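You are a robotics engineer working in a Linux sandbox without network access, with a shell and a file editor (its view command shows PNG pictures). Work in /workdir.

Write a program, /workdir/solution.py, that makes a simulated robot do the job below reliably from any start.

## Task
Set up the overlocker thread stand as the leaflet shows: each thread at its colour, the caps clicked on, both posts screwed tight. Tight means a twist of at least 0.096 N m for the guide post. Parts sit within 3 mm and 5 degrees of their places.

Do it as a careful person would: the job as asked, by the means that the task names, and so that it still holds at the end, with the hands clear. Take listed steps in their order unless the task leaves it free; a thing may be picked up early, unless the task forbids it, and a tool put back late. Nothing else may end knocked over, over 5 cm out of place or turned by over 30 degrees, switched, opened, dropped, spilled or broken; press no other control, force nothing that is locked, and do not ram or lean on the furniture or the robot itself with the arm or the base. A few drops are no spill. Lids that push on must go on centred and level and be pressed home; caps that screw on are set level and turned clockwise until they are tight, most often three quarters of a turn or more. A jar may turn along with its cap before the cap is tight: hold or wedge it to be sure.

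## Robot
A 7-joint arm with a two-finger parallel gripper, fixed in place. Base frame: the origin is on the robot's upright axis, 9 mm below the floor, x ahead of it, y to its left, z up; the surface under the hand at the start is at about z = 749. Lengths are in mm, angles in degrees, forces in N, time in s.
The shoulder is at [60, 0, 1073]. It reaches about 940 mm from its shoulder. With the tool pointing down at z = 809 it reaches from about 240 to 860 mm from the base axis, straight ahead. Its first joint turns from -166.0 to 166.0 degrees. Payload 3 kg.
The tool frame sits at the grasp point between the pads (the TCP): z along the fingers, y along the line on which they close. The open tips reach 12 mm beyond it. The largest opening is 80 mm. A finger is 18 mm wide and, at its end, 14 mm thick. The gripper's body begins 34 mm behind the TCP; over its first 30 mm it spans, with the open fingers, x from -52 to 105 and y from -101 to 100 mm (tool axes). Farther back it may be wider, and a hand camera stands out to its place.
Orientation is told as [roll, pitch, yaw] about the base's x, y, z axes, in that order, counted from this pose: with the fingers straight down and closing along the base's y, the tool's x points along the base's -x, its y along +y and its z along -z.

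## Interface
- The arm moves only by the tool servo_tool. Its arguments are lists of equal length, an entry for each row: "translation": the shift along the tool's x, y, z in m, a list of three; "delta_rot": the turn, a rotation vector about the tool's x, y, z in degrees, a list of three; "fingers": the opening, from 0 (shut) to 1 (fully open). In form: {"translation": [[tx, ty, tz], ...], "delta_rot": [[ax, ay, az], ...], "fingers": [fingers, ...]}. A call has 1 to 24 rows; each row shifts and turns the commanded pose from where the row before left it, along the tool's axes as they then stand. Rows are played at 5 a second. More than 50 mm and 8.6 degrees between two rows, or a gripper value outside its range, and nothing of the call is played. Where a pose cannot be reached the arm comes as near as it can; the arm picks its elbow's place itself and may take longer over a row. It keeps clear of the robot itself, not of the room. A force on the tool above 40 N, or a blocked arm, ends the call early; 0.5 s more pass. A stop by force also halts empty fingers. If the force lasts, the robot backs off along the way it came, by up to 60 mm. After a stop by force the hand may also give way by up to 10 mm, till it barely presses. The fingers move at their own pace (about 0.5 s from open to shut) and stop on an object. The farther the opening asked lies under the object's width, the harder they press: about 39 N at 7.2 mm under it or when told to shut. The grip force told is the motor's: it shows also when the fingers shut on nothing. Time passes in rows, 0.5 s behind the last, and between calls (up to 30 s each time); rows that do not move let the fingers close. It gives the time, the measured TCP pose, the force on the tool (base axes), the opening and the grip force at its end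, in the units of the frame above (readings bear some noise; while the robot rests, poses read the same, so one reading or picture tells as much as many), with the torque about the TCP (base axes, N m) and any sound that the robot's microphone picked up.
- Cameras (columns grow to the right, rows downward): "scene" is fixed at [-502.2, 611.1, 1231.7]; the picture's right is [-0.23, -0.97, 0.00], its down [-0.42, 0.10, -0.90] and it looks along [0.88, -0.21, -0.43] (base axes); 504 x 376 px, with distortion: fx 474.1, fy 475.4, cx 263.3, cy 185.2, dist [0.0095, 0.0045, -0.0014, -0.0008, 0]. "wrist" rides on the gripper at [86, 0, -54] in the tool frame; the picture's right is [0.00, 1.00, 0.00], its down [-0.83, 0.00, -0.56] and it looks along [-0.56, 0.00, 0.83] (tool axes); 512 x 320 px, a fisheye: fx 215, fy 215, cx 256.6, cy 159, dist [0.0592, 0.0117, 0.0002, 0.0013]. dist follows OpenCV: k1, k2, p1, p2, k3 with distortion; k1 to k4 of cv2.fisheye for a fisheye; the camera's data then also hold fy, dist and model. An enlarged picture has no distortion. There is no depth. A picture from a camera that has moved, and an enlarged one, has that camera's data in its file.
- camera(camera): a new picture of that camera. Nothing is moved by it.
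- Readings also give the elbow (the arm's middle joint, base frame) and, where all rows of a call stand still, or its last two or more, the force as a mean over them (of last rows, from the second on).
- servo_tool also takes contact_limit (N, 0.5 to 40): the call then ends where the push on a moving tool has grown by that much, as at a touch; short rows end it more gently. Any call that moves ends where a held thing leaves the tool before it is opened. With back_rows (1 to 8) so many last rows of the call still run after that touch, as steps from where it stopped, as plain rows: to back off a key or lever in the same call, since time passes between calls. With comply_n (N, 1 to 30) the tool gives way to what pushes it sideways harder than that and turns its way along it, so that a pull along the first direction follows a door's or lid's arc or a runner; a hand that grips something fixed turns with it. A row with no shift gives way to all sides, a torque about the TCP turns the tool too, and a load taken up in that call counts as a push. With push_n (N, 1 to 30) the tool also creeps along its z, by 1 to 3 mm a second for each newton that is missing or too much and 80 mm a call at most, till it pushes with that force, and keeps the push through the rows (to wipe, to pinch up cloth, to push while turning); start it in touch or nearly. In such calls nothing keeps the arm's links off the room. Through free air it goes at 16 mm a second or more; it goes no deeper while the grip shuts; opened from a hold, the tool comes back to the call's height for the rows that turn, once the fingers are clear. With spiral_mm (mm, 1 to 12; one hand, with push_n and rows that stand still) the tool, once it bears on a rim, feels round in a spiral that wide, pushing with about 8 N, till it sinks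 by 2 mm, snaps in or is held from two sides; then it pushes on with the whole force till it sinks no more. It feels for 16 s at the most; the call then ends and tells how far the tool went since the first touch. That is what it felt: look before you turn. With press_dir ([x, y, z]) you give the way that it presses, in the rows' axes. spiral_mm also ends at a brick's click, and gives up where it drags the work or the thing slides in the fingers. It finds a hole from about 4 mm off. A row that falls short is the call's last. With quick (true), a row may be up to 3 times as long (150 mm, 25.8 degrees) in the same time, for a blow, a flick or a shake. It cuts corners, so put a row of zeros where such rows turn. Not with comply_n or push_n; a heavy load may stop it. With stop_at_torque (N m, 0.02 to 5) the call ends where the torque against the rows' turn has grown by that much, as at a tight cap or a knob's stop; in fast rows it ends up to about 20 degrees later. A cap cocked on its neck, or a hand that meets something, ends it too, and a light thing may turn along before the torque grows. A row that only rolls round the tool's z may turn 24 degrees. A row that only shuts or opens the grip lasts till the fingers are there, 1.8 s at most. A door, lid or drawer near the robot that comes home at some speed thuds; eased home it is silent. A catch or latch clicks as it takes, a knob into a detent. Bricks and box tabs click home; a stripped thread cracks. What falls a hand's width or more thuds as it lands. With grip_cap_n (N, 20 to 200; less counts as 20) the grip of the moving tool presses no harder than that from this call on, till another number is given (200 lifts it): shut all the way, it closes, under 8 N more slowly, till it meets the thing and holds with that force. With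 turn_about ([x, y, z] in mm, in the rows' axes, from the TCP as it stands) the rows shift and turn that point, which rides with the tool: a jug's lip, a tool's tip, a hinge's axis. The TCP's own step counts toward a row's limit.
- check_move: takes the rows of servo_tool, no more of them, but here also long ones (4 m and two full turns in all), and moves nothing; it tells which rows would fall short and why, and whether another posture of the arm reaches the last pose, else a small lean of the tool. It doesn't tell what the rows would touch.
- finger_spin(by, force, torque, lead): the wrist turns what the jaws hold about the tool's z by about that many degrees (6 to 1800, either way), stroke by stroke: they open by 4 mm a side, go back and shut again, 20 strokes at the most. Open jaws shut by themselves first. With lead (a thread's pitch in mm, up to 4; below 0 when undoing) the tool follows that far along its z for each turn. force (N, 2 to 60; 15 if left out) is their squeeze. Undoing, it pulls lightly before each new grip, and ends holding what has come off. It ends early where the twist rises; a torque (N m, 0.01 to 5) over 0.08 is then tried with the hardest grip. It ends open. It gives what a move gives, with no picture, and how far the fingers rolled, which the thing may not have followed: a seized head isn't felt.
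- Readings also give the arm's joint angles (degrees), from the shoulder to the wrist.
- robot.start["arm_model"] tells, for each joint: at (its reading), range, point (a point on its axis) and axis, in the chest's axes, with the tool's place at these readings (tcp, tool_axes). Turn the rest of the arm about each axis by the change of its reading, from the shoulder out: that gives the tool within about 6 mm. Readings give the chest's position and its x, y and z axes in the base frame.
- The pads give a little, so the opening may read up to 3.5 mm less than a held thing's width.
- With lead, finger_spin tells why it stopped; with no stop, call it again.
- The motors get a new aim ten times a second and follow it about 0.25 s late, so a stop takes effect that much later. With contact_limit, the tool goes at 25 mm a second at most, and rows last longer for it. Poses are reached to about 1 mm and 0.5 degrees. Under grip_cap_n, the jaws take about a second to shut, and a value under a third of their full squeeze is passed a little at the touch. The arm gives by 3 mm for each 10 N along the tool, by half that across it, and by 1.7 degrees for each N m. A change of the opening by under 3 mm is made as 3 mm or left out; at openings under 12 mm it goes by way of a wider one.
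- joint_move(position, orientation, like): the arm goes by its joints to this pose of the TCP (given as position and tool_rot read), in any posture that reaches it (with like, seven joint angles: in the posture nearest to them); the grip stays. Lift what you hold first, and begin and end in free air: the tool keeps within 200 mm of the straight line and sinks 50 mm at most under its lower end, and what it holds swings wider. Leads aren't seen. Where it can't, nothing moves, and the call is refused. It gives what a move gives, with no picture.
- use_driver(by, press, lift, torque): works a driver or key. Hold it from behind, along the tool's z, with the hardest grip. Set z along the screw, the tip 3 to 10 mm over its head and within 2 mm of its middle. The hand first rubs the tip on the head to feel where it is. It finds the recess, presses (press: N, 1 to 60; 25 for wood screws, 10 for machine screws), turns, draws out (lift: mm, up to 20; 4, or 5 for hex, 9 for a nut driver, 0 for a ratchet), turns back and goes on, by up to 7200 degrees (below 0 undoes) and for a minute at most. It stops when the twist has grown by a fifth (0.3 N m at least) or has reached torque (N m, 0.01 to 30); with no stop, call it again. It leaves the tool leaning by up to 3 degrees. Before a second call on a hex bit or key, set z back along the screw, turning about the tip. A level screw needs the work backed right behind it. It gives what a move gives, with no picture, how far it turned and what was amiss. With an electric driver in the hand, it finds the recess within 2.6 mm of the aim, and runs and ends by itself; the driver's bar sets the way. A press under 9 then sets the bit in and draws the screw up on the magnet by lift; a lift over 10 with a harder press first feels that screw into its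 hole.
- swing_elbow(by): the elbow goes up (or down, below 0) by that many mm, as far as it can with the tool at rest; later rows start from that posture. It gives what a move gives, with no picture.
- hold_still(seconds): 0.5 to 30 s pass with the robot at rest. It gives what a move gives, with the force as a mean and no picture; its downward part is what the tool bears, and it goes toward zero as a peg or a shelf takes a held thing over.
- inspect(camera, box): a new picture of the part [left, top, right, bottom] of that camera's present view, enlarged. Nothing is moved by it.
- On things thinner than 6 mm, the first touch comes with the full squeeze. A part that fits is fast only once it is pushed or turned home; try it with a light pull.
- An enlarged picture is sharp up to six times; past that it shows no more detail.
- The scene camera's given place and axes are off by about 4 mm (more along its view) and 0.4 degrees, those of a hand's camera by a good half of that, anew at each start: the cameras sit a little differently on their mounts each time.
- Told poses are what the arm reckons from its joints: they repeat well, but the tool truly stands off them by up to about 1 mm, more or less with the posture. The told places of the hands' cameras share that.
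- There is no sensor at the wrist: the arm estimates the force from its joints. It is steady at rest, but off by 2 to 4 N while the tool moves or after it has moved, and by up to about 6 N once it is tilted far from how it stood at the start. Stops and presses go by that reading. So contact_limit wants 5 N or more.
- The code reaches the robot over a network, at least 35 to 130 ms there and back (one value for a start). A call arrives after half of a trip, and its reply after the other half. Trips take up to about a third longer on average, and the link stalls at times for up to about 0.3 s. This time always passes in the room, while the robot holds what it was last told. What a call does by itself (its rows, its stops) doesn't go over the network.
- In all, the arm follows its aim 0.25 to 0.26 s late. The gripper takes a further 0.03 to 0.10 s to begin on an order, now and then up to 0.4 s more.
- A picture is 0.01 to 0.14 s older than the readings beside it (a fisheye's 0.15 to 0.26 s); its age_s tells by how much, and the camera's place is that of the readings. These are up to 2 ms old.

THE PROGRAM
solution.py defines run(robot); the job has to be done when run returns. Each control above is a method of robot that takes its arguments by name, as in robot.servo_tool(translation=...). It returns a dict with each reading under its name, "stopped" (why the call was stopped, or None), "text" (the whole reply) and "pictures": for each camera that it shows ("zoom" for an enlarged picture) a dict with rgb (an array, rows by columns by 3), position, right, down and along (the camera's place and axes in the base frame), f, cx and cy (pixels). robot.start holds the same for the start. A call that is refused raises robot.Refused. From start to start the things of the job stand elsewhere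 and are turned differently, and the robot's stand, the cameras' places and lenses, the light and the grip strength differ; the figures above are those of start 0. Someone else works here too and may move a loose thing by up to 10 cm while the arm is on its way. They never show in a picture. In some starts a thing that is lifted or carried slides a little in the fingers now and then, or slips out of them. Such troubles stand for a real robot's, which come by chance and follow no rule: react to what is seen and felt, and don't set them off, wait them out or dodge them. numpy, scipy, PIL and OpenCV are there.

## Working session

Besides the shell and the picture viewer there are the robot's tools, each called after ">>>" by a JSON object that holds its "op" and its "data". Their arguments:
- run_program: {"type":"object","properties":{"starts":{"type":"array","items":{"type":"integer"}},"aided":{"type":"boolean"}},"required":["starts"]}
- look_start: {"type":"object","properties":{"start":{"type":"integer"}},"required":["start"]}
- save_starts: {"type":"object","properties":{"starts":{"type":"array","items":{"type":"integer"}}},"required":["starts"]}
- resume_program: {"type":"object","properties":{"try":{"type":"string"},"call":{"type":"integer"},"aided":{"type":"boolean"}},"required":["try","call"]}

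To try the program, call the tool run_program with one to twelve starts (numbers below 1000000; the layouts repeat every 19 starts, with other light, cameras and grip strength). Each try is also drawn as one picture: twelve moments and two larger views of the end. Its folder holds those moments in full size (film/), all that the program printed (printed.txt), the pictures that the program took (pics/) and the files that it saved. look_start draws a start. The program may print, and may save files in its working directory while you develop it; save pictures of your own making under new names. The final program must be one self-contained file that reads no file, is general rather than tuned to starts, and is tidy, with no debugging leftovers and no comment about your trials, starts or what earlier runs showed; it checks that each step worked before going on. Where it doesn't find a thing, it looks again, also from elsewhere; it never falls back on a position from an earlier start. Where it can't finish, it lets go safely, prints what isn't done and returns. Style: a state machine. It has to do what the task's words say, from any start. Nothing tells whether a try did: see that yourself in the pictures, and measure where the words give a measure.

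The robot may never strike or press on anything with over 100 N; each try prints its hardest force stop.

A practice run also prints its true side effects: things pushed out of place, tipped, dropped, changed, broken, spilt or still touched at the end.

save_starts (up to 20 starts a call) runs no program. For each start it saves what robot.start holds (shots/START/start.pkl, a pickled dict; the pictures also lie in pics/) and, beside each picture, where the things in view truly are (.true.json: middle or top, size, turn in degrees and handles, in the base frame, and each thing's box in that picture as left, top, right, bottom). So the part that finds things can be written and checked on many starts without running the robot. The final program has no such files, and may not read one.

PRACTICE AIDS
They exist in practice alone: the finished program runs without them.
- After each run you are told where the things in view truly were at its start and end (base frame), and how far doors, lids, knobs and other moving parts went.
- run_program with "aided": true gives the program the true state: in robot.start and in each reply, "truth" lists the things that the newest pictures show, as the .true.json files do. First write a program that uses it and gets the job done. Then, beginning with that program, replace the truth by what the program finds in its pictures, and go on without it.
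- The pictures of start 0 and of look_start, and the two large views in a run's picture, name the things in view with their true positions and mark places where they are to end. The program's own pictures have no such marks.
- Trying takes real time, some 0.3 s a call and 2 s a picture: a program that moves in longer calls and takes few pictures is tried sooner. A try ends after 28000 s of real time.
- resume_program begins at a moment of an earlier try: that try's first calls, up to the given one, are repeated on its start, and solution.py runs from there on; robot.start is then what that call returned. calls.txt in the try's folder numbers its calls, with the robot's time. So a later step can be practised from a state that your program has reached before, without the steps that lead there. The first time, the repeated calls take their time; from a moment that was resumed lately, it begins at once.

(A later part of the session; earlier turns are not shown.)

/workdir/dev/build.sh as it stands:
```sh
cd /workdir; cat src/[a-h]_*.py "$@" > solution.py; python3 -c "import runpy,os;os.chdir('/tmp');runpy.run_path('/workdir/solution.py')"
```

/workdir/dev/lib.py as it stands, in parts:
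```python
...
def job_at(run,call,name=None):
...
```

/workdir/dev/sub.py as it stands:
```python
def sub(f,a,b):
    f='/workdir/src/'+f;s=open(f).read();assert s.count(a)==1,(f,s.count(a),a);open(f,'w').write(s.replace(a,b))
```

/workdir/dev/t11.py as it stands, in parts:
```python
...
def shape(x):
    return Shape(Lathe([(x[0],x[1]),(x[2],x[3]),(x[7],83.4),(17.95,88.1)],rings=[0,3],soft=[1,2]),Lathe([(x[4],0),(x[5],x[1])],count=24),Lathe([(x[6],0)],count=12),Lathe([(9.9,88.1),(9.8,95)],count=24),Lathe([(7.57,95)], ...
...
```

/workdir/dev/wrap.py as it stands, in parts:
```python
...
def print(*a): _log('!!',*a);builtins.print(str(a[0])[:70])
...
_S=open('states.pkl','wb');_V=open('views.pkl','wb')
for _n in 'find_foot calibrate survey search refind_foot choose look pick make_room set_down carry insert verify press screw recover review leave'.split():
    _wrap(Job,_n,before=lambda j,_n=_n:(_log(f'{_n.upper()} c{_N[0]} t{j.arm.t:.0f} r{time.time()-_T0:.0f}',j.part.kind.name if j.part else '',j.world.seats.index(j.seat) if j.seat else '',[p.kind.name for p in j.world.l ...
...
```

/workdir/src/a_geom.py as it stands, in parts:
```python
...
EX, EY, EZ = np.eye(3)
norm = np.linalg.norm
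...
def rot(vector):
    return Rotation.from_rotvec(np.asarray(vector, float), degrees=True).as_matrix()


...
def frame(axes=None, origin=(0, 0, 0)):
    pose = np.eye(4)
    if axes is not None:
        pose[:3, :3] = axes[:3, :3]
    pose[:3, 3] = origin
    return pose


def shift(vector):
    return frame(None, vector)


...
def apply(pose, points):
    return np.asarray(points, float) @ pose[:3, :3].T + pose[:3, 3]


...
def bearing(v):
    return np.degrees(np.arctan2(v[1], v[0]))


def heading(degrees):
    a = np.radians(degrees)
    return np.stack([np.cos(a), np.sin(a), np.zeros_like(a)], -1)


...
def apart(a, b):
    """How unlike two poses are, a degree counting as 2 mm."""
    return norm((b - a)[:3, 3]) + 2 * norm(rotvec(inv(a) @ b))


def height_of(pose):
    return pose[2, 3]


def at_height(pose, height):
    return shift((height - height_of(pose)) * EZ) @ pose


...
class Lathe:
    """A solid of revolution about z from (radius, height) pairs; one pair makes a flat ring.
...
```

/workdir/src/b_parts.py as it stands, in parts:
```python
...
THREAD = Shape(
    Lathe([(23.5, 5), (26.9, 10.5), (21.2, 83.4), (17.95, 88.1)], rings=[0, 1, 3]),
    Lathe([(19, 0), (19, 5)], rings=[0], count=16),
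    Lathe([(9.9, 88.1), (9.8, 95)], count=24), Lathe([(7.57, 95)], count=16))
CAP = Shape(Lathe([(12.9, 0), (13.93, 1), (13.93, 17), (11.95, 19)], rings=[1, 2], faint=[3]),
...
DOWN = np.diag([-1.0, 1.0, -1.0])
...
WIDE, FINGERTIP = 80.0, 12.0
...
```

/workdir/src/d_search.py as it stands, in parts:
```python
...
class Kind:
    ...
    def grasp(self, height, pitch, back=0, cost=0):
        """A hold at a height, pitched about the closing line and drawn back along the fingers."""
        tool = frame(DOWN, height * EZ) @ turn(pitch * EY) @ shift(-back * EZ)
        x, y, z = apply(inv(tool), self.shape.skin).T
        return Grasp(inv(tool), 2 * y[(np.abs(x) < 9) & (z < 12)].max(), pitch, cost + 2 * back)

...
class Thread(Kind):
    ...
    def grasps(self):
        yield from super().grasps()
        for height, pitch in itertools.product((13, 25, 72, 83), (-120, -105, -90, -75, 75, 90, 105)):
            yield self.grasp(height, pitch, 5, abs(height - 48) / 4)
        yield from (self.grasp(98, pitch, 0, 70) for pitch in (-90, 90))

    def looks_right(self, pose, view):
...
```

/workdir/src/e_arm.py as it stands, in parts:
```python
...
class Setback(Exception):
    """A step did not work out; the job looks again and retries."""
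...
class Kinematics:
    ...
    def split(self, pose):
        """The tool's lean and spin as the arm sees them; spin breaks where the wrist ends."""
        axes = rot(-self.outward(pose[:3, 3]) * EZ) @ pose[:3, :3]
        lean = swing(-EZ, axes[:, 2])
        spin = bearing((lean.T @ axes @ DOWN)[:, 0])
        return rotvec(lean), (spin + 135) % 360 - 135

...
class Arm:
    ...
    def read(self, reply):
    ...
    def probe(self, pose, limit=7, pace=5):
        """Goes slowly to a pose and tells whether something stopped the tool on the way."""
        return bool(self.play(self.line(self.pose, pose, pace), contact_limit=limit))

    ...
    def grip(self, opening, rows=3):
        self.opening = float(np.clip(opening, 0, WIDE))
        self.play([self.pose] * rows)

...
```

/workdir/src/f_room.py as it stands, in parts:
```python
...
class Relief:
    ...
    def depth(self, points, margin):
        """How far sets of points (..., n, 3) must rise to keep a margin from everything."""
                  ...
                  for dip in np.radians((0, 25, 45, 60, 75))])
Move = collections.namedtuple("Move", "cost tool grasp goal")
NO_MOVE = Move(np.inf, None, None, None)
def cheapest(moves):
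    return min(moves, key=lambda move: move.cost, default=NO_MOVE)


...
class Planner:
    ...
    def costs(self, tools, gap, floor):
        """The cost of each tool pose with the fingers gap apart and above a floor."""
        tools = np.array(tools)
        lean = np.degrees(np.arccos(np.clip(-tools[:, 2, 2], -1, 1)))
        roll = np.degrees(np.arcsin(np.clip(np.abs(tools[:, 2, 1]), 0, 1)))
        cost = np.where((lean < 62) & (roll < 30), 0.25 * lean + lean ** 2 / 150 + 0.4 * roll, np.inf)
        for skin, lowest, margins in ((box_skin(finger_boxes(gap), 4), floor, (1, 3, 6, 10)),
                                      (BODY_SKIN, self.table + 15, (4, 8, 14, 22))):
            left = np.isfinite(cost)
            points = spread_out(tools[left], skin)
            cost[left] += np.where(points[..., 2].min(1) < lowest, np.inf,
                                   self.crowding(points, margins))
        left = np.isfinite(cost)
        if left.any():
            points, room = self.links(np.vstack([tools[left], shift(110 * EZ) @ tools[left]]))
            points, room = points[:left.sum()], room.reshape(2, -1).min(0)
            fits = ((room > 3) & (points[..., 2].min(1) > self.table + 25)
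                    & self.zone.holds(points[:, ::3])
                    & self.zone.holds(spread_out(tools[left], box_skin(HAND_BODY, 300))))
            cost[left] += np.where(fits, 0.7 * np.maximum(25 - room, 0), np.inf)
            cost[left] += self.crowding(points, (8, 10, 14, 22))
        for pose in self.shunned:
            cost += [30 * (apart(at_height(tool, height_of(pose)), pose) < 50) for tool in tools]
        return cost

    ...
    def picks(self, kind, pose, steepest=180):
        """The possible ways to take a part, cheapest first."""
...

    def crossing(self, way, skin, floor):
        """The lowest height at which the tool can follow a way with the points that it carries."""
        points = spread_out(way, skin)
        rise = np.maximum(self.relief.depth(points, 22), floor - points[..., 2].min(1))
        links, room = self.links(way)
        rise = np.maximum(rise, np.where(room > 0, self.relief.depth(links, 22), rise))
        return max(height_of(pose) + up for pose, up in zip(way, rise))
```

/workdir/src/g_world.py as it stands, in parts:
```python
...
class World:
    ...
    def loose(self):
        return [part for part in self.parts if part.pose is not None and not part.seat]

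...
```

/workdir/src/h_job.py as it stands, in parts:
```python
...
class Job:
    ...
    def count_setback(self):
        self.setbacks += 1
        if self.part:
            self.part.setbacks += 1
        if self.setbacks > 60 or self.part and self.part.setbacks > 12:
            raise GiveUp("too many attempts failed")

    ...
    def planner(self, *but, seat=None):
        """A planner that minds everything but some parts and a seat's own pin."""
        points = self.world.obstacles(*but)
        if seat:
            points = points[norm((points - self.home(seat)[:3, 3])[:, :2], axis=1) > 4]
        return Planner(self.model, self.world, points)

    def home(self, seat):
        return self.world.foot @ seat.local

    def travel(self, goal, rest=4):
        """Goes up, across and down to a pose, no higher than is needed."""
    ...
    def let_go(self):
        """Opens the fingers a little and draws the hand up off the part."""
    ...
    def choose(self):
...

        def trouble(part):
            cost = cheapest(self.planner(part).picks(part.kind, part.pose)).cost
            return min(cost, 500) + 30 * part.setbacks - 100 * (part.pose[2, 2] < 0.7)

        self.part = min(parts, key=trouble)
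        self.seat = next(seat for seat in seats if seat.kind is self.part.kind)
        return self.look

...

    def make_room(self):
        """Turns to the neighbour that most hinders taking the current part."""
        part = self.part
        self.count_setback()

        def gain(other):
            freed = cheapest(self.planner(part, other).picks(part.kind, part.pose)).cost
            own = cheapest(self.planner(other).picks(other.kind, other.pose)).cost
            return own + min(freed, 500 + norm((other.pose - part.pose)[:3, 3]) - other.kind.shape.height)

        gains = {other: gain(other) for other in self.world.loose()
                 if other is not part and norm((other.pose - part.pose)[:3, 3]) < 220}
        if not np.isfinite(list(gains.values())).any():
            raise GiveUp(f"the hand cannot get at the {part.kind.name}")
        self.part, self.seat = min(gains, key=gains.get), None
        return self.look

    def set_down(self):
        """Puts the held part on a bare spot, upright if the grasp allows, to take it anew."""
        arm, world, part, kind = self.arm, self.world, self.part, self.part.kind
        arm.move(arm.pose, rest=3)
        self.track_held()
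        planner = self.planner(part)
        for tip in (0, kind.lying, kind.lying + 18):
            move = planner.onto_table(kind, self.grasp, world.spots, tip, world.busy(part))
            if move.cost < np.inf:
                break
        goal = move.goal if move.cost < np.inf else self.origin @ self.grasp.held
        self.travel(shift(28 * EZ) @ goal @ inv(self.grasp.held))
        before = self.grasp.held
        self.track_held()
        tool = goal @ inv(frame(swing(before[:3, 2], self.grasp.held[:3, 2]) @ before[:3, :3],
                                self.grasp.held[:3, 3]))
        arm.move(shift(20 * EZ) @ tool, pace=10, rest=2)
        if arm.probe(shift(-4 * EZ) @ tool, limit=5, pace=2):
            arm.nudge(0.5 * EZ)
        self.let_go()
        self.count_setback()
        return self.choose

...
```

```bash
cd /workdir && python3 - <<'E'
exec(open('dev/sub.py').read())
sub('b_parts.py','''    Lathe([(23.5, 5), (26.9, 10.5), (21.2, 83.4), (17.95, 88.1)], rings=[0, 1, 3]),
    Lathe([(19, 0), (19, 5)], rings=[0], count=16),
''','''    Lathe([(22.9, 6), (27.1, 11), (21.2, 83.4), (17.95, 88.1)], rings=[0, 3], soft=[1, 2]),
    Lathe([(18.4, 0), (17.8, 6)], count=20), Lathe([(16.1, 0)], count=12),
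''')
sub('f_room.py','''    def crossing(self''','''    def rolls(self, kind, pose):
        """The ways to roll a lying part sideways under the shut fingertips, from tool to goal."""
        middle = apply(pose, kind.shape.middle)
        top = middle + kind.grasp(kind.shape.height / 2, 90).width / 2 * EZ
        for side in (90, -90) if abs(pose[2, 2]) < 0.5 and len(kind.turns) > 1 else ():
            way = heading(bearing(pose[:3, 2]) + side)
            if self.relief.depth(middle + np.array([[30], [45]]) * way, 1) > 0:
                continue
            onward = min(cheapest(self.picks(kind, shift(ROLL * way) @ pose)).cost, 300)
            for flip, pitch in itertools.product((90, -90), range(-45, 46, 15)):
                axes = rot((bearing(way) + flip) * EZ) @ DOWN @ rot(pitch * EY)
                edge = axes @ (-9 * np.sign(pitch), 0, FINGERTIP)
                ends = [frame(axes, top - edge + sign * ROLL * way) for sign in (-1, 1)]
                yield Move(self.costs(ends, 0, self.table).sum() + onward, ends[0], None, ends[1])

    def crossing(self''')
sub('f_room.py','''Move = collections''','''ROLL = 22.0             # how far a part rolls under one stroke of the fingertips
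Move = collections''')
s=open('src/h_job.py').read();a=s.index('    def make_room');b=s.index('    def set_down')
sub('h_job.py',s[a:b],'''    def make_room(self):
        """Turns to a neighbour that hinders taking the current part, or else rolls the part."""
        part = self.part
        self.count_setback()
        near = {other: self.effort(other) for other in self.world.loose()
                if other is not part and norm((other.pose - part.pose)[:3, 3]) < 260}
        movable = [other for other in near if near[other] < np.inf]
        if self.effort(part, *movable) == np.inf:
            return self.roll_aside
        for count in itertools.count(1):
            efforts = {group: self.effort(part, *group) + sum(map(near.get, group))
                       for group in itertools.combinations(movable, count)}
            if min(efforts.values()) < np.inf:
                self.part, self.seat = min(efforts, key=efforts.get)[0], None
                return self.look

    def roll_aside(self):
        """Rolls a lying part away from what keeps the fingers from getting round it."""
        arm, part = self.arm, self.part
        move = cheapest(self.planner(part).rolls(part.kind, part.pose))
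        if move.cost == np.inf:
            raise Setback(f"the hand cannot get at the {part.kind.name}")
        arm.grip(0)
        self.travel(shift(25 * EZ) @ move.tool)
        if not arm.probe(shift(-5 * EZ) @ move.tool, limit=5, pace=2):
            raise Setback(f"the {part.kind.name} is not where it was")
        stroke = (move.goal - move.tool)[:3, 3]
        start = shift(-1.2 * EZ) @ arm.pose
        arm.move(start, shift(stroke) @ start, pace=3, rest=3)
        part.pose = shift(stroke / 2) @ part.pose
        self.let_go()
        return self.look

''')
sub('h_job.py','''    def home(self, seat):''','''    def effort(self, part, *removed):
        """How hard it is to take a part, if some others were out of the way."""
        return cheapest(self.planner(part, *removed).picks(part.kind, part.pose)).cost

    def home(self, seat):''')
sub('h_job.py','''
        def trouble(part):
            cost = cheapest(self.planner(part).picks(part.kind, part.pose)).cost
            return min(cost, 500) + 30 * part.setbacks - 100 * (part.pose[2, 2] < 0.7)

        self.part = min(parts, key=trouble)
''','''        self.part = min(parts, key=lambda part: (min(self.effort(part), 500) + 30 * part.setbacks
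                                                 - 100 * (part.pose[2, 2] < 0.7)))
''')
sub('d_search.py','''        yield from (self.grasp(98, pitch, 0, 70) for pitch in (-90, 90))
''','')
s=open('dev/wrap.py').read().replace('make_room set_down','make_room roll_aside set_down');open('dev/wrap.py','w').write(s)
E
cat > dev/t12.py <<'E'
exec(open('/workdir/dev/lib.py').read())
j=job_at('015_start29',286,'pick')
for p in j.world.parts[:4]:
    if p.seat: continue
    print(p.kind.name,j.effort(p))
    for m in j.planner(p).rolls(p.kind,p.pose):
        if m.cost<np.inf: print(round(m.cost),m.tool[:3,3],m.goal[:3,3],j.model.split(m.tool), apply(m.tool,[(-9,0,12),(9,0,12)])[:,2])
    o=[q for q in j.world.parts[:4] if q is not p and not q.seat]
    print([(round(m.cost),m.grasp.pitch) for m in j.planner(p,*o).picks(p.kind,p.pose)])
E
python3 dev/t12.py; grep -B8 -A6 "!! pick" runs/015_start3/trace.txt | cut -c1-170
```

```text
green thread inf
[(29, -120), (30, 135), (35, -120), (37, -120), (38, 135), (38, -105), (40, 120), (40, -120), (43, -105), (48, 135), (48, 150), (51, 120)]
blue thread inf
84 [502.17 725.05 796.03] [458.49 719.74 796.03] (array([ 27.9 , -35.31,   0.  ]), np.float64(38.315291274972736)) [793.91 781.18]
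57 [501.69 728.94 796.07] [458.01 723.63 796.07] (array([ 18.53, -23.59,   0.  ]), np.float64(38.15209542819815)) [790.18 781.18]
[(10, -120), (20, -120), (26, -120), (26, -105), (28, -105), (29, -120), (29, -105), (32, -120), (37, 135), (39, -105), (43, -90), (49, 135)]
VERIFY c403 t664 r726 green thread 5 
   foot s0.91 [-0.1 -0.2 -0.1] -0.01
   rise green thread s0.95 -0.1 [ 0.8 -1.  -0.1] t0.1
CHOOSE c411 t673 r734 green thread 5 
LOOK c411 t673 r735 red thread 6 
PICK c419 t685 r744 red thread 6 
   grasp [358.2 643.1 742.9] t0.1 cost 4 pitch 0 w 44.6 (array([0.1, 0. , 0. ]), np.float64(-64.46364258372246))
   elbow [ 86.   45.5 -26.2] [ 82.9  44.2 -22.2] 0.9s 1.5
!! pick: the red thread is not where it was
RECOVER c423 t693 r751 red thread 6 
CHOOSE c426 t699 r754 red thread 6 
LOOK c426 t699 r755 red thread 6 
   elbow [ 89.7  40.1 -27.4] [ 84.1  38.5 -20.3] 1.0s 1.5
   LOSE red thread [358.2 643.1 742.9] t0.1 [ 9.8 18.4 14.1 13.8]
   detect red thread False ['0.91 [333.7 584.8 743.1] t0.1']
--
VERIFY c461 t751 r807 red thread 6 
   foot s0.84 [-0.1 -0.1 -0.1] 0.05
   rise red thread s0.95 0.0 [-0.2 -0.6  0. ] t0.1
CHOOSE c469 t759 r815 red thread 6 
LOOK c469 t759 r817 cap 8 
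PICK c477 t772 r826 cap 8 
   grasp [250.8 605.1 743.3] t0.3 cost 4 pitch 0 w 27.8 (array([-0. , -0.3,  0. ]), np.float64(-4.60351851676154))
   probe True left [ 0.3  0.1 10.5] F [-0.6 -2.5 -2.4]
!! pick: the fingers met something on their way down
RECOVER c482 t780 r833 cap 8 
CHOOSE c485 t786 r838 cap 8 
LOOK c485 t786 r840 cap 8 
PICK c493 t797 r849 cap 8 
   grasp [272.4 449.  743.3] t0.2 cost 4 pitch 0 w 27.8 (array([ 0.2, -0.1,  0. ]), np.float64(69.13553459901772))
   probe False left [-0.3 -0.1  0. ] F [0.5 0.1 0.4]
```

```bash
cd /workdir && python3 - <<'E'
exec(open('dev/sub.py').read())
sub('f_room.py','''            cost += [30 * (apart(at_height(tool, height_of(pose)), pose) < 50) for tool in tools]
''','''            cost += 30 * ((norm((tools - pose)[:, :2, 3], axis=1) < 25)
                          & (np.abs(tools[:, :3, 1] @ pose[:3, 1]) > 0.8)
                          & (tools[:, :3, 2] @ pose[:3, 2] > 0.85))
''')
E
sh dev/build.sh dev/wrap.py
```

```text
(no output)
```

>>> {"op": "run_program", "data": {"starts": [48,20,40,24,25,46,53,55]}}

```text
start 48: the program did not end by itself; ended at 92 s after 71 calls; force stops 0; side effects: none; picture: runs/016_start48/film.png
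truly, at the start (base frame, mm): thread stand foot middle [527.0, 288.0, 802.0], turned 28.0 degrees; grey centring cone middle [721.0, 104.0, 761.0], turned -67.0 degrees; overlocker cone middle [574.0, 568.0, 791.0], turned -79.0 degrees; grey centring cone middle [607.0, -72.0, 761.0], turned 74.0 degrees; overlocker cone middle [540.0, 720.0, 761.0], turned 22.0 degrees; grey centring cone middle [698.0, -110.0, 761.0], turned -7.0 degrees; overlocker cone middle [594.0, 470.0, 791.0], turned -79.0 degrees; grey centring cone middle [665.0, 90.0, 761.0], turned 22.0 degrees; overlocker cone middle [480.0, 724.0, 761.0], turned -173.0 degrees; thread guide bar middle [523.0, -48.0, 757.0], turned -81.0 degrees; white spindle cap middle [367.0, 586.0, 753.0], turned 110.0 degrees; white spindle cap middle [395.0, 526.0, 753.0], turned -100.0 degrees; white spindle cap middle [435.0, 486.0, 753.0], turned -87.0 degrees; white spindle cap middle [500.0, 458.0, 753.0], turned -137.0 degrees; guide post middle [699.0, 33.0, 839.0], turned -81.0 degrees; guide post middle [716.0, -66.0, 839.0], turned -81.0 degrees
truly, at the end (base frame, mm): thread stand foot middle [527.0, 288.0, 802.0], turned 28.0 degrees; grey centring cone middle [721.0, 104.0, 761.0], turned -67.0 degrees; overlocker cone middle [574.0, 568.0, 791.0], turned -79.0 degrees; grey centring cone middle [607.0, -72.0, 761.0], turned 74.0 degrees; overlocker cone middle [540.0, 720.0, 761.0], turned 22.0 degrees; grey centring cone middle [698.0, -110.0, 761.0], turned -7.0 degrees; overlocker cone middle [594.0, 470.0, 791.0], turned -79.0 degrees; grey centring cone middle [665.0, 90.0, 761.0], turned 22.0 degrees; overlocker cone middle [480.0, 724.0, 761.0], turned -173.0 degrees; thread guide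 bar middle [523.0, -48.0, 757.0], turned -81.0 degrees; white spindle cap middle [367.0, 586.0, 753.0], turned 110.0 degrees; white spindle cap middle [395.0, 526.0, 753.0], turned -100.0 degrees; white spindle cap middle [435.0, 486.0, 753.0], turned -87.0 degrees; white spindle cap middle [500.0, 458.0, 753.0], turned -137.0 degrees; guide post middle [699.0, 33.0, 839.0], turned -81.0 degrees; guide post middle [716.0, -66.0, 839.0], turned -81.0 degrees

start 20: the program ran to its end; ended at 1512 s after 755 calls; force stops 1, the hardest at 40 N; side effects: none; picture: runs/016_start20/film.png
truly, at the start (base frame, mm): thread stand foot middle [346.0, 393.0, 807.0], turned 92.0 degrees; grey centring cone middle [582.0, 199.0, 766.0], turned -49.0 degrees; overlocker cone middle [150.0, 689.0, 795.0], turned -40.0 degrees; grey centring cone middle [682.0, 306.0, 766.0], turned -156.0 degrees; overlocker cone middle [134.0, 592.0, 795.0], turned -40.0 degrees; grey centring cone middle [663.0, 165.0, 766.0], turned -21.0 degrees; overlocker cone middle [225.0, 574.0, 795.0], turned -154.0 degrees; grey centring cone middle [719.0, 221.0, 766.0], turned -133.0 degrees; overlocker cone middle [-11.0, 731.0, 766.0], turned 28.0 degrees; thread guide bar middle [533.0, 149.0, 761.0], turned -42.0 degrees; white spindle cap middle [-47.0, 540.0, 751.0], turned -117.0 degrees; white spindle cap middle [54.0, 584.0, 757.0], turned 133.0 degrees; white spindle cap middle [123.0, 499.0, 757.0], turned -1.0 degrees; white spindle cap middle [100.0, 421.0, 751.0], turned -77.0 degrees; guide post middle [622.0, 322.0, 844.0], turned -42.0 degrees; guide post middle [696.0, 255.0, 844.0], turned -42.0 degrees
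truly, at the end (base frame, mm): thread stand foot middle [346.0, 393.0, 807.0], turned 92.0 degrees; overlocker cone middle [355.0, 293.0, 807.0], turned 134.0 degrees; overlocker cone middle [351.0, 361.0, 807.0], turned -115.0 degrees; overlocker cone middle [350.0, 426.0, 807.0], turned 96.0 degrees; overlocker cone middle [347.0, 492.0, 807.0], turned 173.0 degrees; thread guide bar middle [325.0, 391.0, 946.0], turned 92.0 degrees; white spindle cap middle [347.0, 492.0, 866.0], turned -169.0 degrees; white spindle cap middle [352.0, 360.0, 866.0], turned -30.0 degrees; white spindle cap middle [355.0, 294.0, 866.0], turned 103.0 degrees; white spindle cap middle [349.0, 426.0, 866.0], turned -147.0 degrees; guide post middle [302.0, 325.0, 856.0], turned 26.0 degrees; guide post middle [297.0, 457.0, 856.0], turned 106.0 degrees; leaflet middle [575.0, 635.0, 875.0], turned -29.0 degrees; parts board middle [601.0, 225.0, 753.0], turned -42.0 degrees
pick: the fingers met something on their way down
The thread stand is set up.

start 40: the program ran to its end; ended at 1768 s after 882 calls; force stops 0; side effects: none; picture: runs/016_start40/film.png
truly, at the start (base frame, mm): thread stand foot middle [506.0, 432.0, 797.0], turned 53.0 degrees; grey centring cone middle [742.0, 330.0, 756.0], turned -102.0 degrees; overlocker cone middle [414.0, 775.0, 786.0], turned 89.0 degrees; grey centring cone middle [697.0, 219.0, 756.0], turned 35.0 degrees; overlocker cone middle [383.0, 626.0, 786.0], turned 50.0 degrees; grey centring cone middle [645.0, 262.0, 756.0], turned 42.0 degrees; overlocker cone middle [335.0, 706.0, 786.0], turned 42.0 degrees; grey centring cone middle [765.0, 220.0, 756.0], turned -153.0 degrees; overlocker cone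 middle [249.0, 832.0, 756.0], turned 37.0 degrees; thread guide bar middle [619.0, 132.0, 752.0], turned -55.0 degrees; white spindle cap middle [264.0, 689.0, 748.0], turned 38.0 degrees; white spindle cap middle [252.0, 625.0, 748.0], turned 34.0 degrees; white spindle cap middle [287.0, 600.0, 748.0], turned -57.0 degrees; white spindle cap middle [319.0, 520.0, 748.0], turned -2.0 degrees; guide post middle [745.0, 279.0, 834.0], turned -55.0 degrees; guide post middle [802.0, 197.0, 834.0], turned -55.0 degrees
truly, at the end (base frame, mm): thread stand foot middle [506.0, 432.0, 797.0], turned 53.0 degrees; overlocker cone middle [450.0, 351.0, 798.0], turned 114.0 degrees; overlocker cone middle [491.0, 403.0, 798.0], turned 121.0 degrees; overlocker cone middle [530.0, 456.0, 798.0], turned 157.0 degrees; overlocker cone middle [570.0, 509.0, 798.0], turned 57.0 degrees; thread guide bar middle [489.0, 446.0, 936.0], turned 54.0 degrees; white spindle cap middle [569.0, 508.0, 856.0], turned 96.0 degrees; white spindle cap middle [529.0, 455.0, 856.0], turned -23.0 degrees; white spindle cap middle [451.0, 350.0, 856.0], turned -81.0 degrees; white spindle cap middle [490.0, 403.0, 856.0], turned -120.0 degrees; guide post middle [429.0, 407.0, 846.0], turned 146.0 degrees; guide post middle [508.0, 512.0, 846.0], turned -121.0 degrees; parts board middle [703.0, 190.0, 743.0], turned -55.0 degrees; leaflet middle [727.0, 688.0, 865.0], turned -60.0 degrees
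pick: the arm fell short
The thread stand is set up.

start 24: the program did not end by itself; ended at 87 s after 71 calls; force stops 0; side effects: none; picture: runs/016_start24/film.png
truly, at the start (base frame, mm): thread stand foot middle [480.0, 292.0, 809.0], turned 9.0 degrees; grey centring cone middle [722.0, 117.0, 768.0], turned 169.0 degrees; overlocker cone middle [356.0, 425.0, 798.0], turned -118.0 degrees; grey centring cone middle [726.0, -23.0, 768.0], turned 168.0 degrees; overlocker cone middle [333.0, 501.0, 798.0], turned -59.0 degrees; grey centring cone middle [642.0, 198.0, 768.0], turned 28.0 degrees; overlocker cone middle [128.0, 623.0, 768.0], turned 38.0 degrees; grey centring cone middle [774.0, 11.0, 768.0], turned -175.0 degrees; overlocker cone middle [280.0, 709.0, 769.0], turned 26.0 degrees; thread guide bar middle [541.0, 6.0, 764.0], turned -60.0 degrees; white spindle cap middle [255.0, 552.0, 760.0], turned -155.0 degrees; white spindle cap middle [208.0, 497.0, 760.0], turned -149.0 degrees; white spindle cap middle [249.0, 431.0, 760.0], turned -162.0 degrees; white spindle cap middle [293.0, 402.0, 760.0], turned -59.0 degrees; guide post middle [679.0, 142.0, 846.0], turned -60.0 degrees; guide post middle [728.0, 55.0, 846.0], turned -60.0 degrees
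truly, at the end (base frame, mm): thread stand foot middle [480.0, 292.0, 809.0], turned 9.0 degrees; grey centring cone middle [722.0, 117.0, 768.0], turned 169.0 degrees; overlocker cone middle [356.0, 425.0, 798.0], turned -118.0 degrees; grey centring cone middle [726.0, -23.0, 768.0], turned 168.0 degrees; overlocker cone middle [333.0, 501.0, 798.0], turned -59.0 degrees; grey centring cone middle [642.0, 198.0, 768.0], turned 28.0 degrees; overlocker cone middle [128.0, 623.0, 768.0], turned 38.0 degrees; grey centring cone middle [774.0, 11.0, 768.0], turned -175.0 degrees; overlocker cone middle [280.0, 709.0, 769.0], turned 26.0 degrees; thread guide bar middle [541.0, 6.0, 764.0], turned -60.0 degrees; white spindle cap middle [255.0, 552.0, 760.0], turned -155.0 degrees; white spindle cap middle [208.0, 497.0, 760.0], turned -149.0 degrees; white spindle cap middle [249.0, 431.0, 760.0], turned -162.0 degrees; white spindle cap middle [293.0, 402.0, 760.0], turned -59.0 degrees; guide post middle [679.0, 142.0, 846.0], turned -60.0 degrees; guide post middle [728.0, 55.0, 846.0], turned -60.0 degrees

start 25: the program ran to its end; ended at 1977 s after 997 calls; force stops 1, the hardest at 40 N; side effects: none; picture: runs/016_start25/film.png
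truly, at the start (base frame, mm): thread stand foot middle [645.0, -99.0, 803.0], turned 142.0 degrees; grey centring cone middle [641.0, -561.0, 760.0], turned 48.0 degrees; overlocker cone middle [876.0, 323.0, 762.0], turned 146.0 degrees; grey centring cone middle [679.0, -325.0, 762.0], turned 160.0 degrees; overlocker cone middle [669.0, 135.0, 792.0], turned 166.0 degrees; grey centring cone middle [601.0, -279.0, 759.0], turned 35.0 degrees; overlocker cone middle [734.0, 68.0, 792.0], turned -82.0 degrees; grey centring cone middle [588.0, -343.0, 762.0], turned 106.0 degrees; overlocker cone middle [815.0, 144.0, 792.0], turned -89.0 degrees; thread guide bar middle [503.0, -399.0, 758.0], turned -101.0 degrees; white spindle cap middle [759.0, 239.0, 754.0], turned 178.0 degrees; white spindle cap middle [638.0, 229.0, 754.0], turned -107.0 degrees; white spindle cap middle [621.0, 173.0, 754.0], turned -107.0 degrees; white spindle cap middle [586.0, 120.0, 754.0], turned -94.0 degrees; guide post middle [696.0, -386.0, 840.0], turned -101.0 degrees; guide post middle [677.0, -484.0, 840.0], turned -101.0 degrees
truly, at the end (base frame, mm): thread stand foot middle [645.0, -99.0, 803.0], turned 142.0 degrees; overlocker cone middle [726.0, -156.0, 804.0], turned -39.0 degrees; overlocker cone middle [673.0, -115.0, 804.0], turned 38.0 degrees; overlocker cone middle [622.0, -76.0, 804.0], turned -97.0 degrees; overlocker cone middle [572.0, -33.0, 804.0], turned 43.0 degrees; thread guide bar middle [503.0, -399.0, 758.0], turned -101.0 degrees; white spindle cap middle [571.0, -33.0, 862.0], turned -3.0 degrees; white spindle cap middle [726.0, -157.0, 862.0], turned 179.0 degrees; white spindle cap middle [674.0, -115.0, 862.0], turned 42.0 degrees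; white spindle cap middle [622.0, -74.0, 862.0], turned -52.0 degrees; guide post middle [668.0, -176.0, 853.0], turned -120.0 degrees; guide post middle [565.0, -94.0, 852.0], turned 172.0 degrees
pick: stopped in row 5: the held thing left the tool; the commanded po
pick: the fingers met something on their way down
pick: the fingers met something on their way down
insert: the guide post does not go onto its pin
Stopping: too many attempts failed.
Not done: guide post, guide bar

start 46: the program ran to its end; ended at 885 s after 502 calls; force stops 0; side effects: none; picture: runs/016_start46/film.png
truly, at the start (base frame, mm): thread stand foot middle [510.0, 401.0, 804.0], turned 37.0 degrees; grey centring cone middle [749.0, 241.0, 763.0], turned -77.0 degrees; overlocker cone middle [397.0, 812.0, 793.0], turned 68.0 degrees; grey centring cone middle [699.0, 330.0, 763.0], turned 46.0 degrees; overlocker cone middle [381.0, 642.0, 793.0], turned -155.0 degrees; grey centring cone middle [813.0, 163.0, 763.0], turned -92.0 degrees; overlocker cone middle [548.0, 602.0, 763.0], turned -139.0 degrees; grey centring cone middle [634.0, 309.0, 762.0], turned 27.0 degrees; overlocker cone middle [290.0, 709.0, 793.0], turned 121.0 degrees; thread guide bar middle [630.0, 133.0, 759.0], turned -48.0 degrees; white spindle cap middle [214.0, 758.0, 753.0], turned 142.0 degrees; white spindle cap middle [167.0, 646.0, 749.0], turned 34.0 degrees; white spindle cap middle [286.0, 620.0, 755.0], turned -54.0 degrees; white spindle cap middle [349.0, 540.0, 752.0], turned -25.0 degrees; guide post middle [735.0, 296.0, 841.0], turned -48.0 degrees; guide post middle [802.0, 222.0, 841.0], turned -48.0 degrees
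truly, at the end (base frame, mm): thread stand foot middle [510.0, 401.0, 804.0], turned 37.0 degrees; overlocker cone middle [272.0, 966.0, 763.0], turned 161.0 degrees; overlocker cone middle [487.0, 376.0, 805.0], turned 161.0 degrees; grey centring cone middle [435.0, 337.0, 775.0], turned 168.0 degrees; overlocker cone middle [129.0, 885.0, 763.0], turned -50.0 degrees; grey centring cone middle [539.0, 417.0, 775.0], turned -47.0 degrees; overlocker cone middle [590.0, 458.0, 805.0], turned -44.0 degrees; thread guide bar middle [630.0, 133.0, 759.0], turned -48.0 degrees; white spindle cap middle [214.0, 758.0, 753.0], turned 142.0 degrees; white spindle cap middle [167.0, 646.0, 749.0], turned 34.0 degrees; white spindle cap middle [286.0, 620.0, 755.0], turned -54.0 degrees; white spindle cap middle [349.0, 540.0, 752.0], turned -25.0 degrees; guide post middle [735.0, 296.0, 841.0], turned -48.0 degrees; guide post middle [802.0, 222.0, 841.0], turned -48.0 degrees; folded blue t-shirt middle [26.0, 1005.0, 770.0], turned -52.0 degrees; parts board middle [341.0, 696.0, 748.0], turned -54.0 degrees
pick: the centring cone is not where it was
set_down: stopped in row 5: the held thing left the tool; the commande
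roll_aside: the hand cannot get at the yellow thread
roll_aside: the hand cannot get at the red thread
roll_aside: the hand cannot get at the yellow thread
roll_aside: the hand cannot get at the red thread
roll_aside: the hand cannot get at the yellow thread
roll_aside: the hand cannot get at the red thread
roll_aside: the hand cannot get at the yellow thread
roll_aside: the hand cannot get at the red thread
roll_aside: the hand cannot get at the yellow thread
roll_aside: the hand cannot get at the red thread
roll_aside: the hand cannot get at the yellow thread
roll_aside: the hand cannot get at the red thread
Stopping: too many attempts failed.
Not done: yellow thread, red thread, cap, cap, cap, cap, guide post, g

start 53: the simulator could not run this start; take another

start 55: the simulator could not run this start; take another
```

```bash
cd /workdir; free -m; cat /sys/fs/cgroup/memory.max /sys/fs/cgroup/memory.events 2>/dev/null; ls runs | tail -9; for s in 48 24; do cat runs/016_start$s/printed.txt; tail -5 runs/016_start$s/trace.txt | cut -c1-200; done; ps aux --sort=-rss | head -5 | cut -c1-200
```

```text
               total        used        free      shared  buff/cache   available
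Mem:            3984         310        3728          13         138        3674
Swap:              0           0           0
015_start3
016_start20
016_start24
016_start25
016_start40
016_start46
016_start48
016_start53
016_start55
   detect yellow thread False ['0.91 [576.4 567.7 744.1] t0.6']
   detect green thread False ['0.72 [554.4 673.9 765.8] t95.1']
   detect red thread False ['0.90 [595.3 469.5 744.1] t0.3']
   detect blue thread False ['0.80 [487.4 676.1 766.2] t95.0']
   detect guide bar False ['0.88 [547.2 -44.7 751.3] t0.3']
   detect yellow thread False ['0.92 [356.2 425.7 750.3] t0.4']
   detect green thread False ['0.89 [333.2 501.4 749.9] t0.1']
   detect red thread False ['0.80 [158.3 587.2 772.5] t95.1']
   detect blue thread False ['0.83 [306.2 670.4 772.7] t95.2']
   detect guide bar False ['0.88 [561.4  17.9 758. ] t0.7']
USER       PID %CPU %MEM    VSZ   RSS TTY      STAT START   TIME COMMAND
root         1  0.5  0.3  65364 13424 ?        S<Ll 00:06   1:03 /process_api --firecracker-init --addr 0.0.0.0:2024 --max-ws-buffer-size 32768 --block-local-connections --log-vsock-port 5002 --contro
agent    14143  0.0  0.1   7112  4232 ?        R    03:28   0:00 ps aux --sort=-rss
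agent    14129  0.0  0.0   6296  3524 ?        S    03:28   0:00 bash /dev/fd/3
```

```bash
cd /workdir && grep -v "elbow\|CHOOSE\|POSTURE\|nudge" runs/016_start25/trace.txt | grep -A48 "^LOOK.*guide post 13" | head -64 | cut -c1-150; grep -h -B7 STOP runs/016_start20/trace.txt | cut -c1-170
```

```text
LOOK c722 t1397 r1951 guide post 13 
PICK c730 t1411 r1961 guide post 13 
   grasp [ 676.9 -484.7  744.7] t0.1 cost 9 pitch 0 w 17.0 (array([-0.1,  0. ,  0. ]), np.float64(84.27468729985526))
   probe False left [-0.1  0.5 -0.3] F [ 0.1 -0.1 -0.4]
   gap 17.8 [  1.3  -1.2 163.9]
CARRY c737 t1428 r1973 guide post 13 
   held s0.89 moved 1.6 [  1.2  -0.5 163. ] [  0.1   0.2 -57.3] 17.8
   foot s0.00 [0. 0. 0.] 0.00
REFIND_FOOT c741 t1435 r1982 guide post 13 
   foot s0.74 [ 0.1 -0.1 -0.3] 0.00
CARRY c750 t1454 r1999 guide post 13 
   held s0.85 moved 0.4 [  0.9  -0.2 163.1] [  0.1   0.1 -57.3] 17.8
   foot s0.78 [0.2 0.3 0.3] -0.04
INSERT c755 t1465 r2010 guide post 13 
   held s0.87 moved 0.3 [  1.1  -0.  163.1] [ -0.    0.1 -57.3] 17.8
   probe False left [ 0.3 -0.4  6.1] F [-2.2  2.4 10. ]
   held s0.87 moved 1.4 [  2.   -1.1 163. ] [ -0.3   0.4 -57.3] 17.8
   probe False left [0.4 0.1 6.1] F [-1.6 -1.7 11.1]
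   held s0.88 moved 0.6 [  1.4  -1.  163.1] [ -0.1   0.4 -57.3] 17.8
   probe False left [0.5 0.3 6. ] F [-1.6  0.3 11.6]
   held s0.86 moved 1.0 [  2.   -1.6 162.8] [ -0.4   0.6 -57.3] 17.8
   probe True left [ 0.5 -0.   6.3] F [-0.9 -0.5 -0.7]
   held s0.87 moved 0.5 [  2.4  -1.6 163.2] [ -0.6   0.6 -57.3] 17.8
   probe False left [ 0.4 -0.5  5.8] F [-0.3 -0.5  8.5]
   held s0.87 moved 0.4 [  2.5  -1.9 163. ] [ -0.6   0.6 -57.3] 17.8
   probe True left [ 1.1 -0.6  5.9] F [-1.   0.6  1. ]
   held s0.86 moved 0.8 [  2.7  -2.7 162.9] [ -0.7   0.9 -57.3] 17.8
   probe True left [ 0.6 -0.3  6. ] F [ 0.3  0.2 -0.1]
   probe True left [-1.6  2.5 13.9] F [ 0.8  0.  -1.1]
   probe True left [-0.7  1.9 13.9] F [ 0.7 -0.2  0.9]
!! insert: the guide post does not go onto its pin
RECOVER c785 t1508 r2075 guide post 13 
CARRY c787 t1511 r2081 guide post 13 
   held s0.89 moved 4.0 [  6.7  -2.1 162.8] [ -2.    0.8 -57.3] 17.8
   foot s0.63 [-0.1  0.1 -0. ] 0.03
INSERT c791 t1515 r2087 guide post 13 
   held s0.86 moved 0.6 [  6.9  -1.8 162.4] [ -2.1   0.7 -57.3] 17.8
   probe False left [0.  0.1 0.4] F [ 0.  -0.1 -1.6]
   probe True left [-0.2 -0.   6.1] F [ 0.9 -1.2 -2. ]
VERIFY c798 t1527 r2100 guide post 13 
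   foot s0.80 [-0.5 -0.4 -0.1] -0.16
   rise guide post s0.93 3.9 [-0.3 -0.4  3.9] t0.0
SCREW c806 t1537 r2109 guide post 13 
   grasp [565.2 -94.5 761.1] t0.0 cost 0 pitch 0 w 17.0 (array([ 0., -0.,  0.]), np.float64(78.61013337789939))
   probe False left [-0.1  0.1 -0.3] F [-0.6 -1.5 -0.4]
   gap 17.8 [ -0.1   0.1 163.8]
   spin (1080.0, '') [565.2 -94.8 922.4] [ 0.7 -0.3 -1.7]
   spin (364.0, 'the twist at the wrist rose to the torque asked for') [565.5 -94.1 921.4] [ 1.2  0.  -0.9]
   spin (2.0, 'the twist at the wrist rose to the torque asked for') [565.6 -94.  921.5] [-0.3  0.9 -1.3]
```

```bash
cd /workdir && dmesg 2>/dev/null | grep -i "out of memory" | cut -c1-170 | tail -3; grep -v "elbow\|CHOOSE\|POSTURE\|nudge" runs/016_start25/trace.txt | grep -A34 "^SCREW c806" | tail -28 | cut -c1-150; grep -n "nudge" runs/016_start20/trace.txt | head -24 | cut -c1-150
```

```text
VERIFY c816 t1662 r2283 guide post 13 
   foot s0.43 [0. 0. 0.] 0.00
REFIND_FOOT c824 t1672 r2291 guide post 13 
   foot s0.82 [-0.2  0.1 -0.5] 0.01
VERIFY c833 t1692 r2305 guide post 13 
   foot s0.00 [0. 0. 0.] 0.00
REFIND_FOOT c841 t1704 r2314 guide post 13 
   foot s0.81 [-0.1  0.2 -0.3] 0.09
VERIFY c850 t1722 r2326 guide post 13 
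   foot s0.41 [0. 0. 0.] 0.00
REFIND_FOOT c858 t1733 r2335 guide post 13 
   foot s0.83 [-0.6  0.2 -0.4] -0.04
VERIFY c867 t1751 r2349 guide post 13 
   foot s0.00 [0. 0. 0.] 0.00
REFIND_FOOT c875 t1762 r2358 guide post 13 
   foot s0.82 [-0.6  0.3 -0.4] 0.03
VERIFY c884 t1781 r2370 guide post 13 
   foot s0.44 [0. 0. 0.] 0.00
REFIND_FOOT c892 t1792 r2380 guide post 13 
   foot s0.82 [-0.4  0.4 -0.5] 0.10
VERIFY c901 t1811 r2392 guide post 13 
   foot s0.45 [0. 0. 0.] 0.00
REFIND_FOOT c909 t1822 r2401 guide post 13 
   foot s0.82 [-0.4  0.3 -0.4] 0.06
VERIFY c918 t1840 r2413 guide post 13 
   foot s0.42 [0. 0. 0.] -0.00
REFIND_FOOT c926 t1852 r2422 guide post 13 
   foot s0.83 [-0.7  0.5 -0.4] 0.07
73:   nudge [0.  0.  0.5] 907.1 [ 0.1 -0.7  0.6] 
102:   nudge [0.  0.  0.5] 766.0 [ 1.1 -2.1 -0.7] 
187:   nudge [-0.  -0.  -1.5] 888.7 [ 0.3 -2.   7.7] 
188:   nudge [-0.  -0.  -1.5] 888.6 [ 0.2 -0.6  9.6] 
189:   nudge [-0.  -0.  -1.5] 888.5 [-1.6 -3.4 13.5] 
190:   nudge [-0.  -0.  -1.5] 888.3 [-2.4 -2.5 18.2] 
192:   nudge [-0.  -0.  -1.5] 887.4 [-4.1 -6.2 20.2] 
193:   nudge [ 0.   0.  15.5] 896.5 [ 0.4 -1.   0.2] 
216:   nudge [-0.  -0.  -1.5] 888.7 [-1.2 -1.7  7.1] 
217:   nudge [-0.  -0.  -1.5] 888.6 [-2.  -2.6  9.9] 
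218:   nudge [-0.  -0.  -1.5] 888.5 [-2.5 -3.4 12.8] 
219:   nudge [-0.  -0.  -1.5] 888.4 [-3.9 -5.1 18.6] 
221:   nudge [-0.  -0.  -1.5] 887.5 [-4.1 -6.  18.1] 
222:   nudge [ 0.   0.  15.5] 896.2 [ 0.4 -0.4  0.9] 
253:   nudge [-0.  -0.  -1.5] 888.8 [-0.3 -2.   3.6] 
254:   nudge [-0.  -0.  -1.5] 888.7 [-0.9 -3.1  6. ] 
255:   nudge [-0.  -0.  -1.5] 888.6 [-1.4 -3.9  8.5] 
257:   nudge [-0.  -0.  -1.5] 887.7 [-2.7 -5.7 12.3] 
258:   nudge [ 0.  0. 14.] 896.1 [ 0.8 -2.2 -0.5] 
```

```bash
cd /workdir && grep -v "elbow\|CHOOSE\|POSTURE" runs/016_start46/trace.txt | grep -A50 "^LOOK.*thread" | head -56 | cut -c1-160
```

```text
LOOK c229 t386 r914 red thread 6 
PICK c237 t401 r926 red thread 6 
   grasp [514.9 636.7 766.5] t94.6 cost 1 pitch 90 w 49.1 (array([ 4.5, -0.7,  0. ]), np.float64(81.67430161133154))
   probe False left [0.2 0.1 0.1] F [-0.3 -0.1  0.8]
   gap 48.2 [-49.7   0.3   0.5]
SET_DOWN c244 t416 r936 red thread  
   held s0.92 moved 0.7 [-50.    0.3   0.6] [57.3  0.  -0.3] 48.2
   heard thud
!! set_down: stopped in row 5: the held thing left the tool; the commanded pose is now the measured one
RECOVER c247 t421 r944 red thread  
   LOSE red thread [514.  636.5 928.2] t93.9 [82.8 87.3 92.3 92.3]
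SEARCH c250 t426 r960 red thread  ['red thread']
   LOSE yellow thread [397.5 812.  745. ] t0.5 [87.3 92.3 92.3 15.9]
   detect yellow thread False []
   detect red thread False []
   detect yellow thread True []
   detect red thread True []
   detect yellow thread False ['0.77 [254.3 921.4 768.6] t95.8']
   detect red thread False ['0.78 [ 95.6 852.  767.8] t95.4']
LOOK c301 t505 r1024 green thread 5 
PICK c309 t527 r1039 green thread 5 
   grasp [380.5 642.6 745.1] t0.2 cost 4 pitch 0 w 44.7 (array([ 0.2, -0.1,  0. ]), np.float64(62.06113575085374))
   probe False left [-0.1 -0.2 -0.9] F [ 0.1 -0.1  2.5]
   gap 44.2 [-0.1  0.3 76.7]
CARRY c316 t544 r1052 green thread 5 
   held s0.88 moved 0.5 [-0.1  0.5 77. ] [ -0.   -0.  -57.3] 44.2
   foot s0.90 [ 0.3 -0.5 -0.3] 0.02
INSERT c320 t550 r1060 green thread 5 
   held s0.89 moved 0.4 [-0.1  0.3 76.7] [  0.   -0.1 -57.3] 44.2
   probe False left [-0.1  0.   0.5] F [0.  1.1 0.7]
   probe False left [0.2 0.2 2.9] F [-1.5 -1.5  7.2]
VERIFY c327 t566 r1079 green thread 5 
   foot s0.86 [0.  0.1 0. ] -0.04
   rise green thread s0.96 0.1 [-0.3 -0.3  0.1] t0.3
LOOK c335 t576 r1090 blue thread 7 
PICK c344 t592 r1103 blue thread 7 
   grasp [288.5 709.4 745.3] t0.5 cost 0 pitch 0 w 44.7 (array([ 0.4, -0. ,  0. ]), np.float64(85.68818653217784))
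   probe False left [-0.3 -0.1 -1. ] F [-0.8  0.4  1.1]
   gap 44.8 [-0.6 -0.1 77. ]
CARRY c351 t606 r1114 blue thread 7 
   held s0.90 moved 0.5 [-0.5  0.  77.4] [  0.1   0.2 -57.3] 44.8
   foot s0.88 [-0.4  0.7  0.2] 0.08
INSERT c356 t615 r1124 blue thread 7 
   held s0.89 moved 0.3 [-0.6 -0.1 77.6] [  0.1   0.2 -57.3] 44.8
   probe False left [ 0.1 -0.2 -0.2] F [-1.6  0.5  1. ]
   probe False left [-0.   0.3  1.7] F [ 0.6 -1.1  4.1]
VERIFY c363 t631 r1140 blue thread 7 
   foot s0.92 [-0.  -0.2 -0.1] -0.08
   rise blue thread s0.94 -0.1 [-0.7  1.7 -0.1] t0.3
LOOK c371 t641 r1150 yellow thread 4 
PICK c379 t654 r1160 yellow thread 4 
MAKE_ROOM c379 t654 r1161 yellow thread 4 
ROLL_ASIDE c379 t654 r1162 yellow thread 4 
!! roll_aside: the hand cannot get at the yellow thread
RECOVER c379 t654 r1163 yellow thread 4 
LOOK c382 t662 r1168 red thread 6 
```

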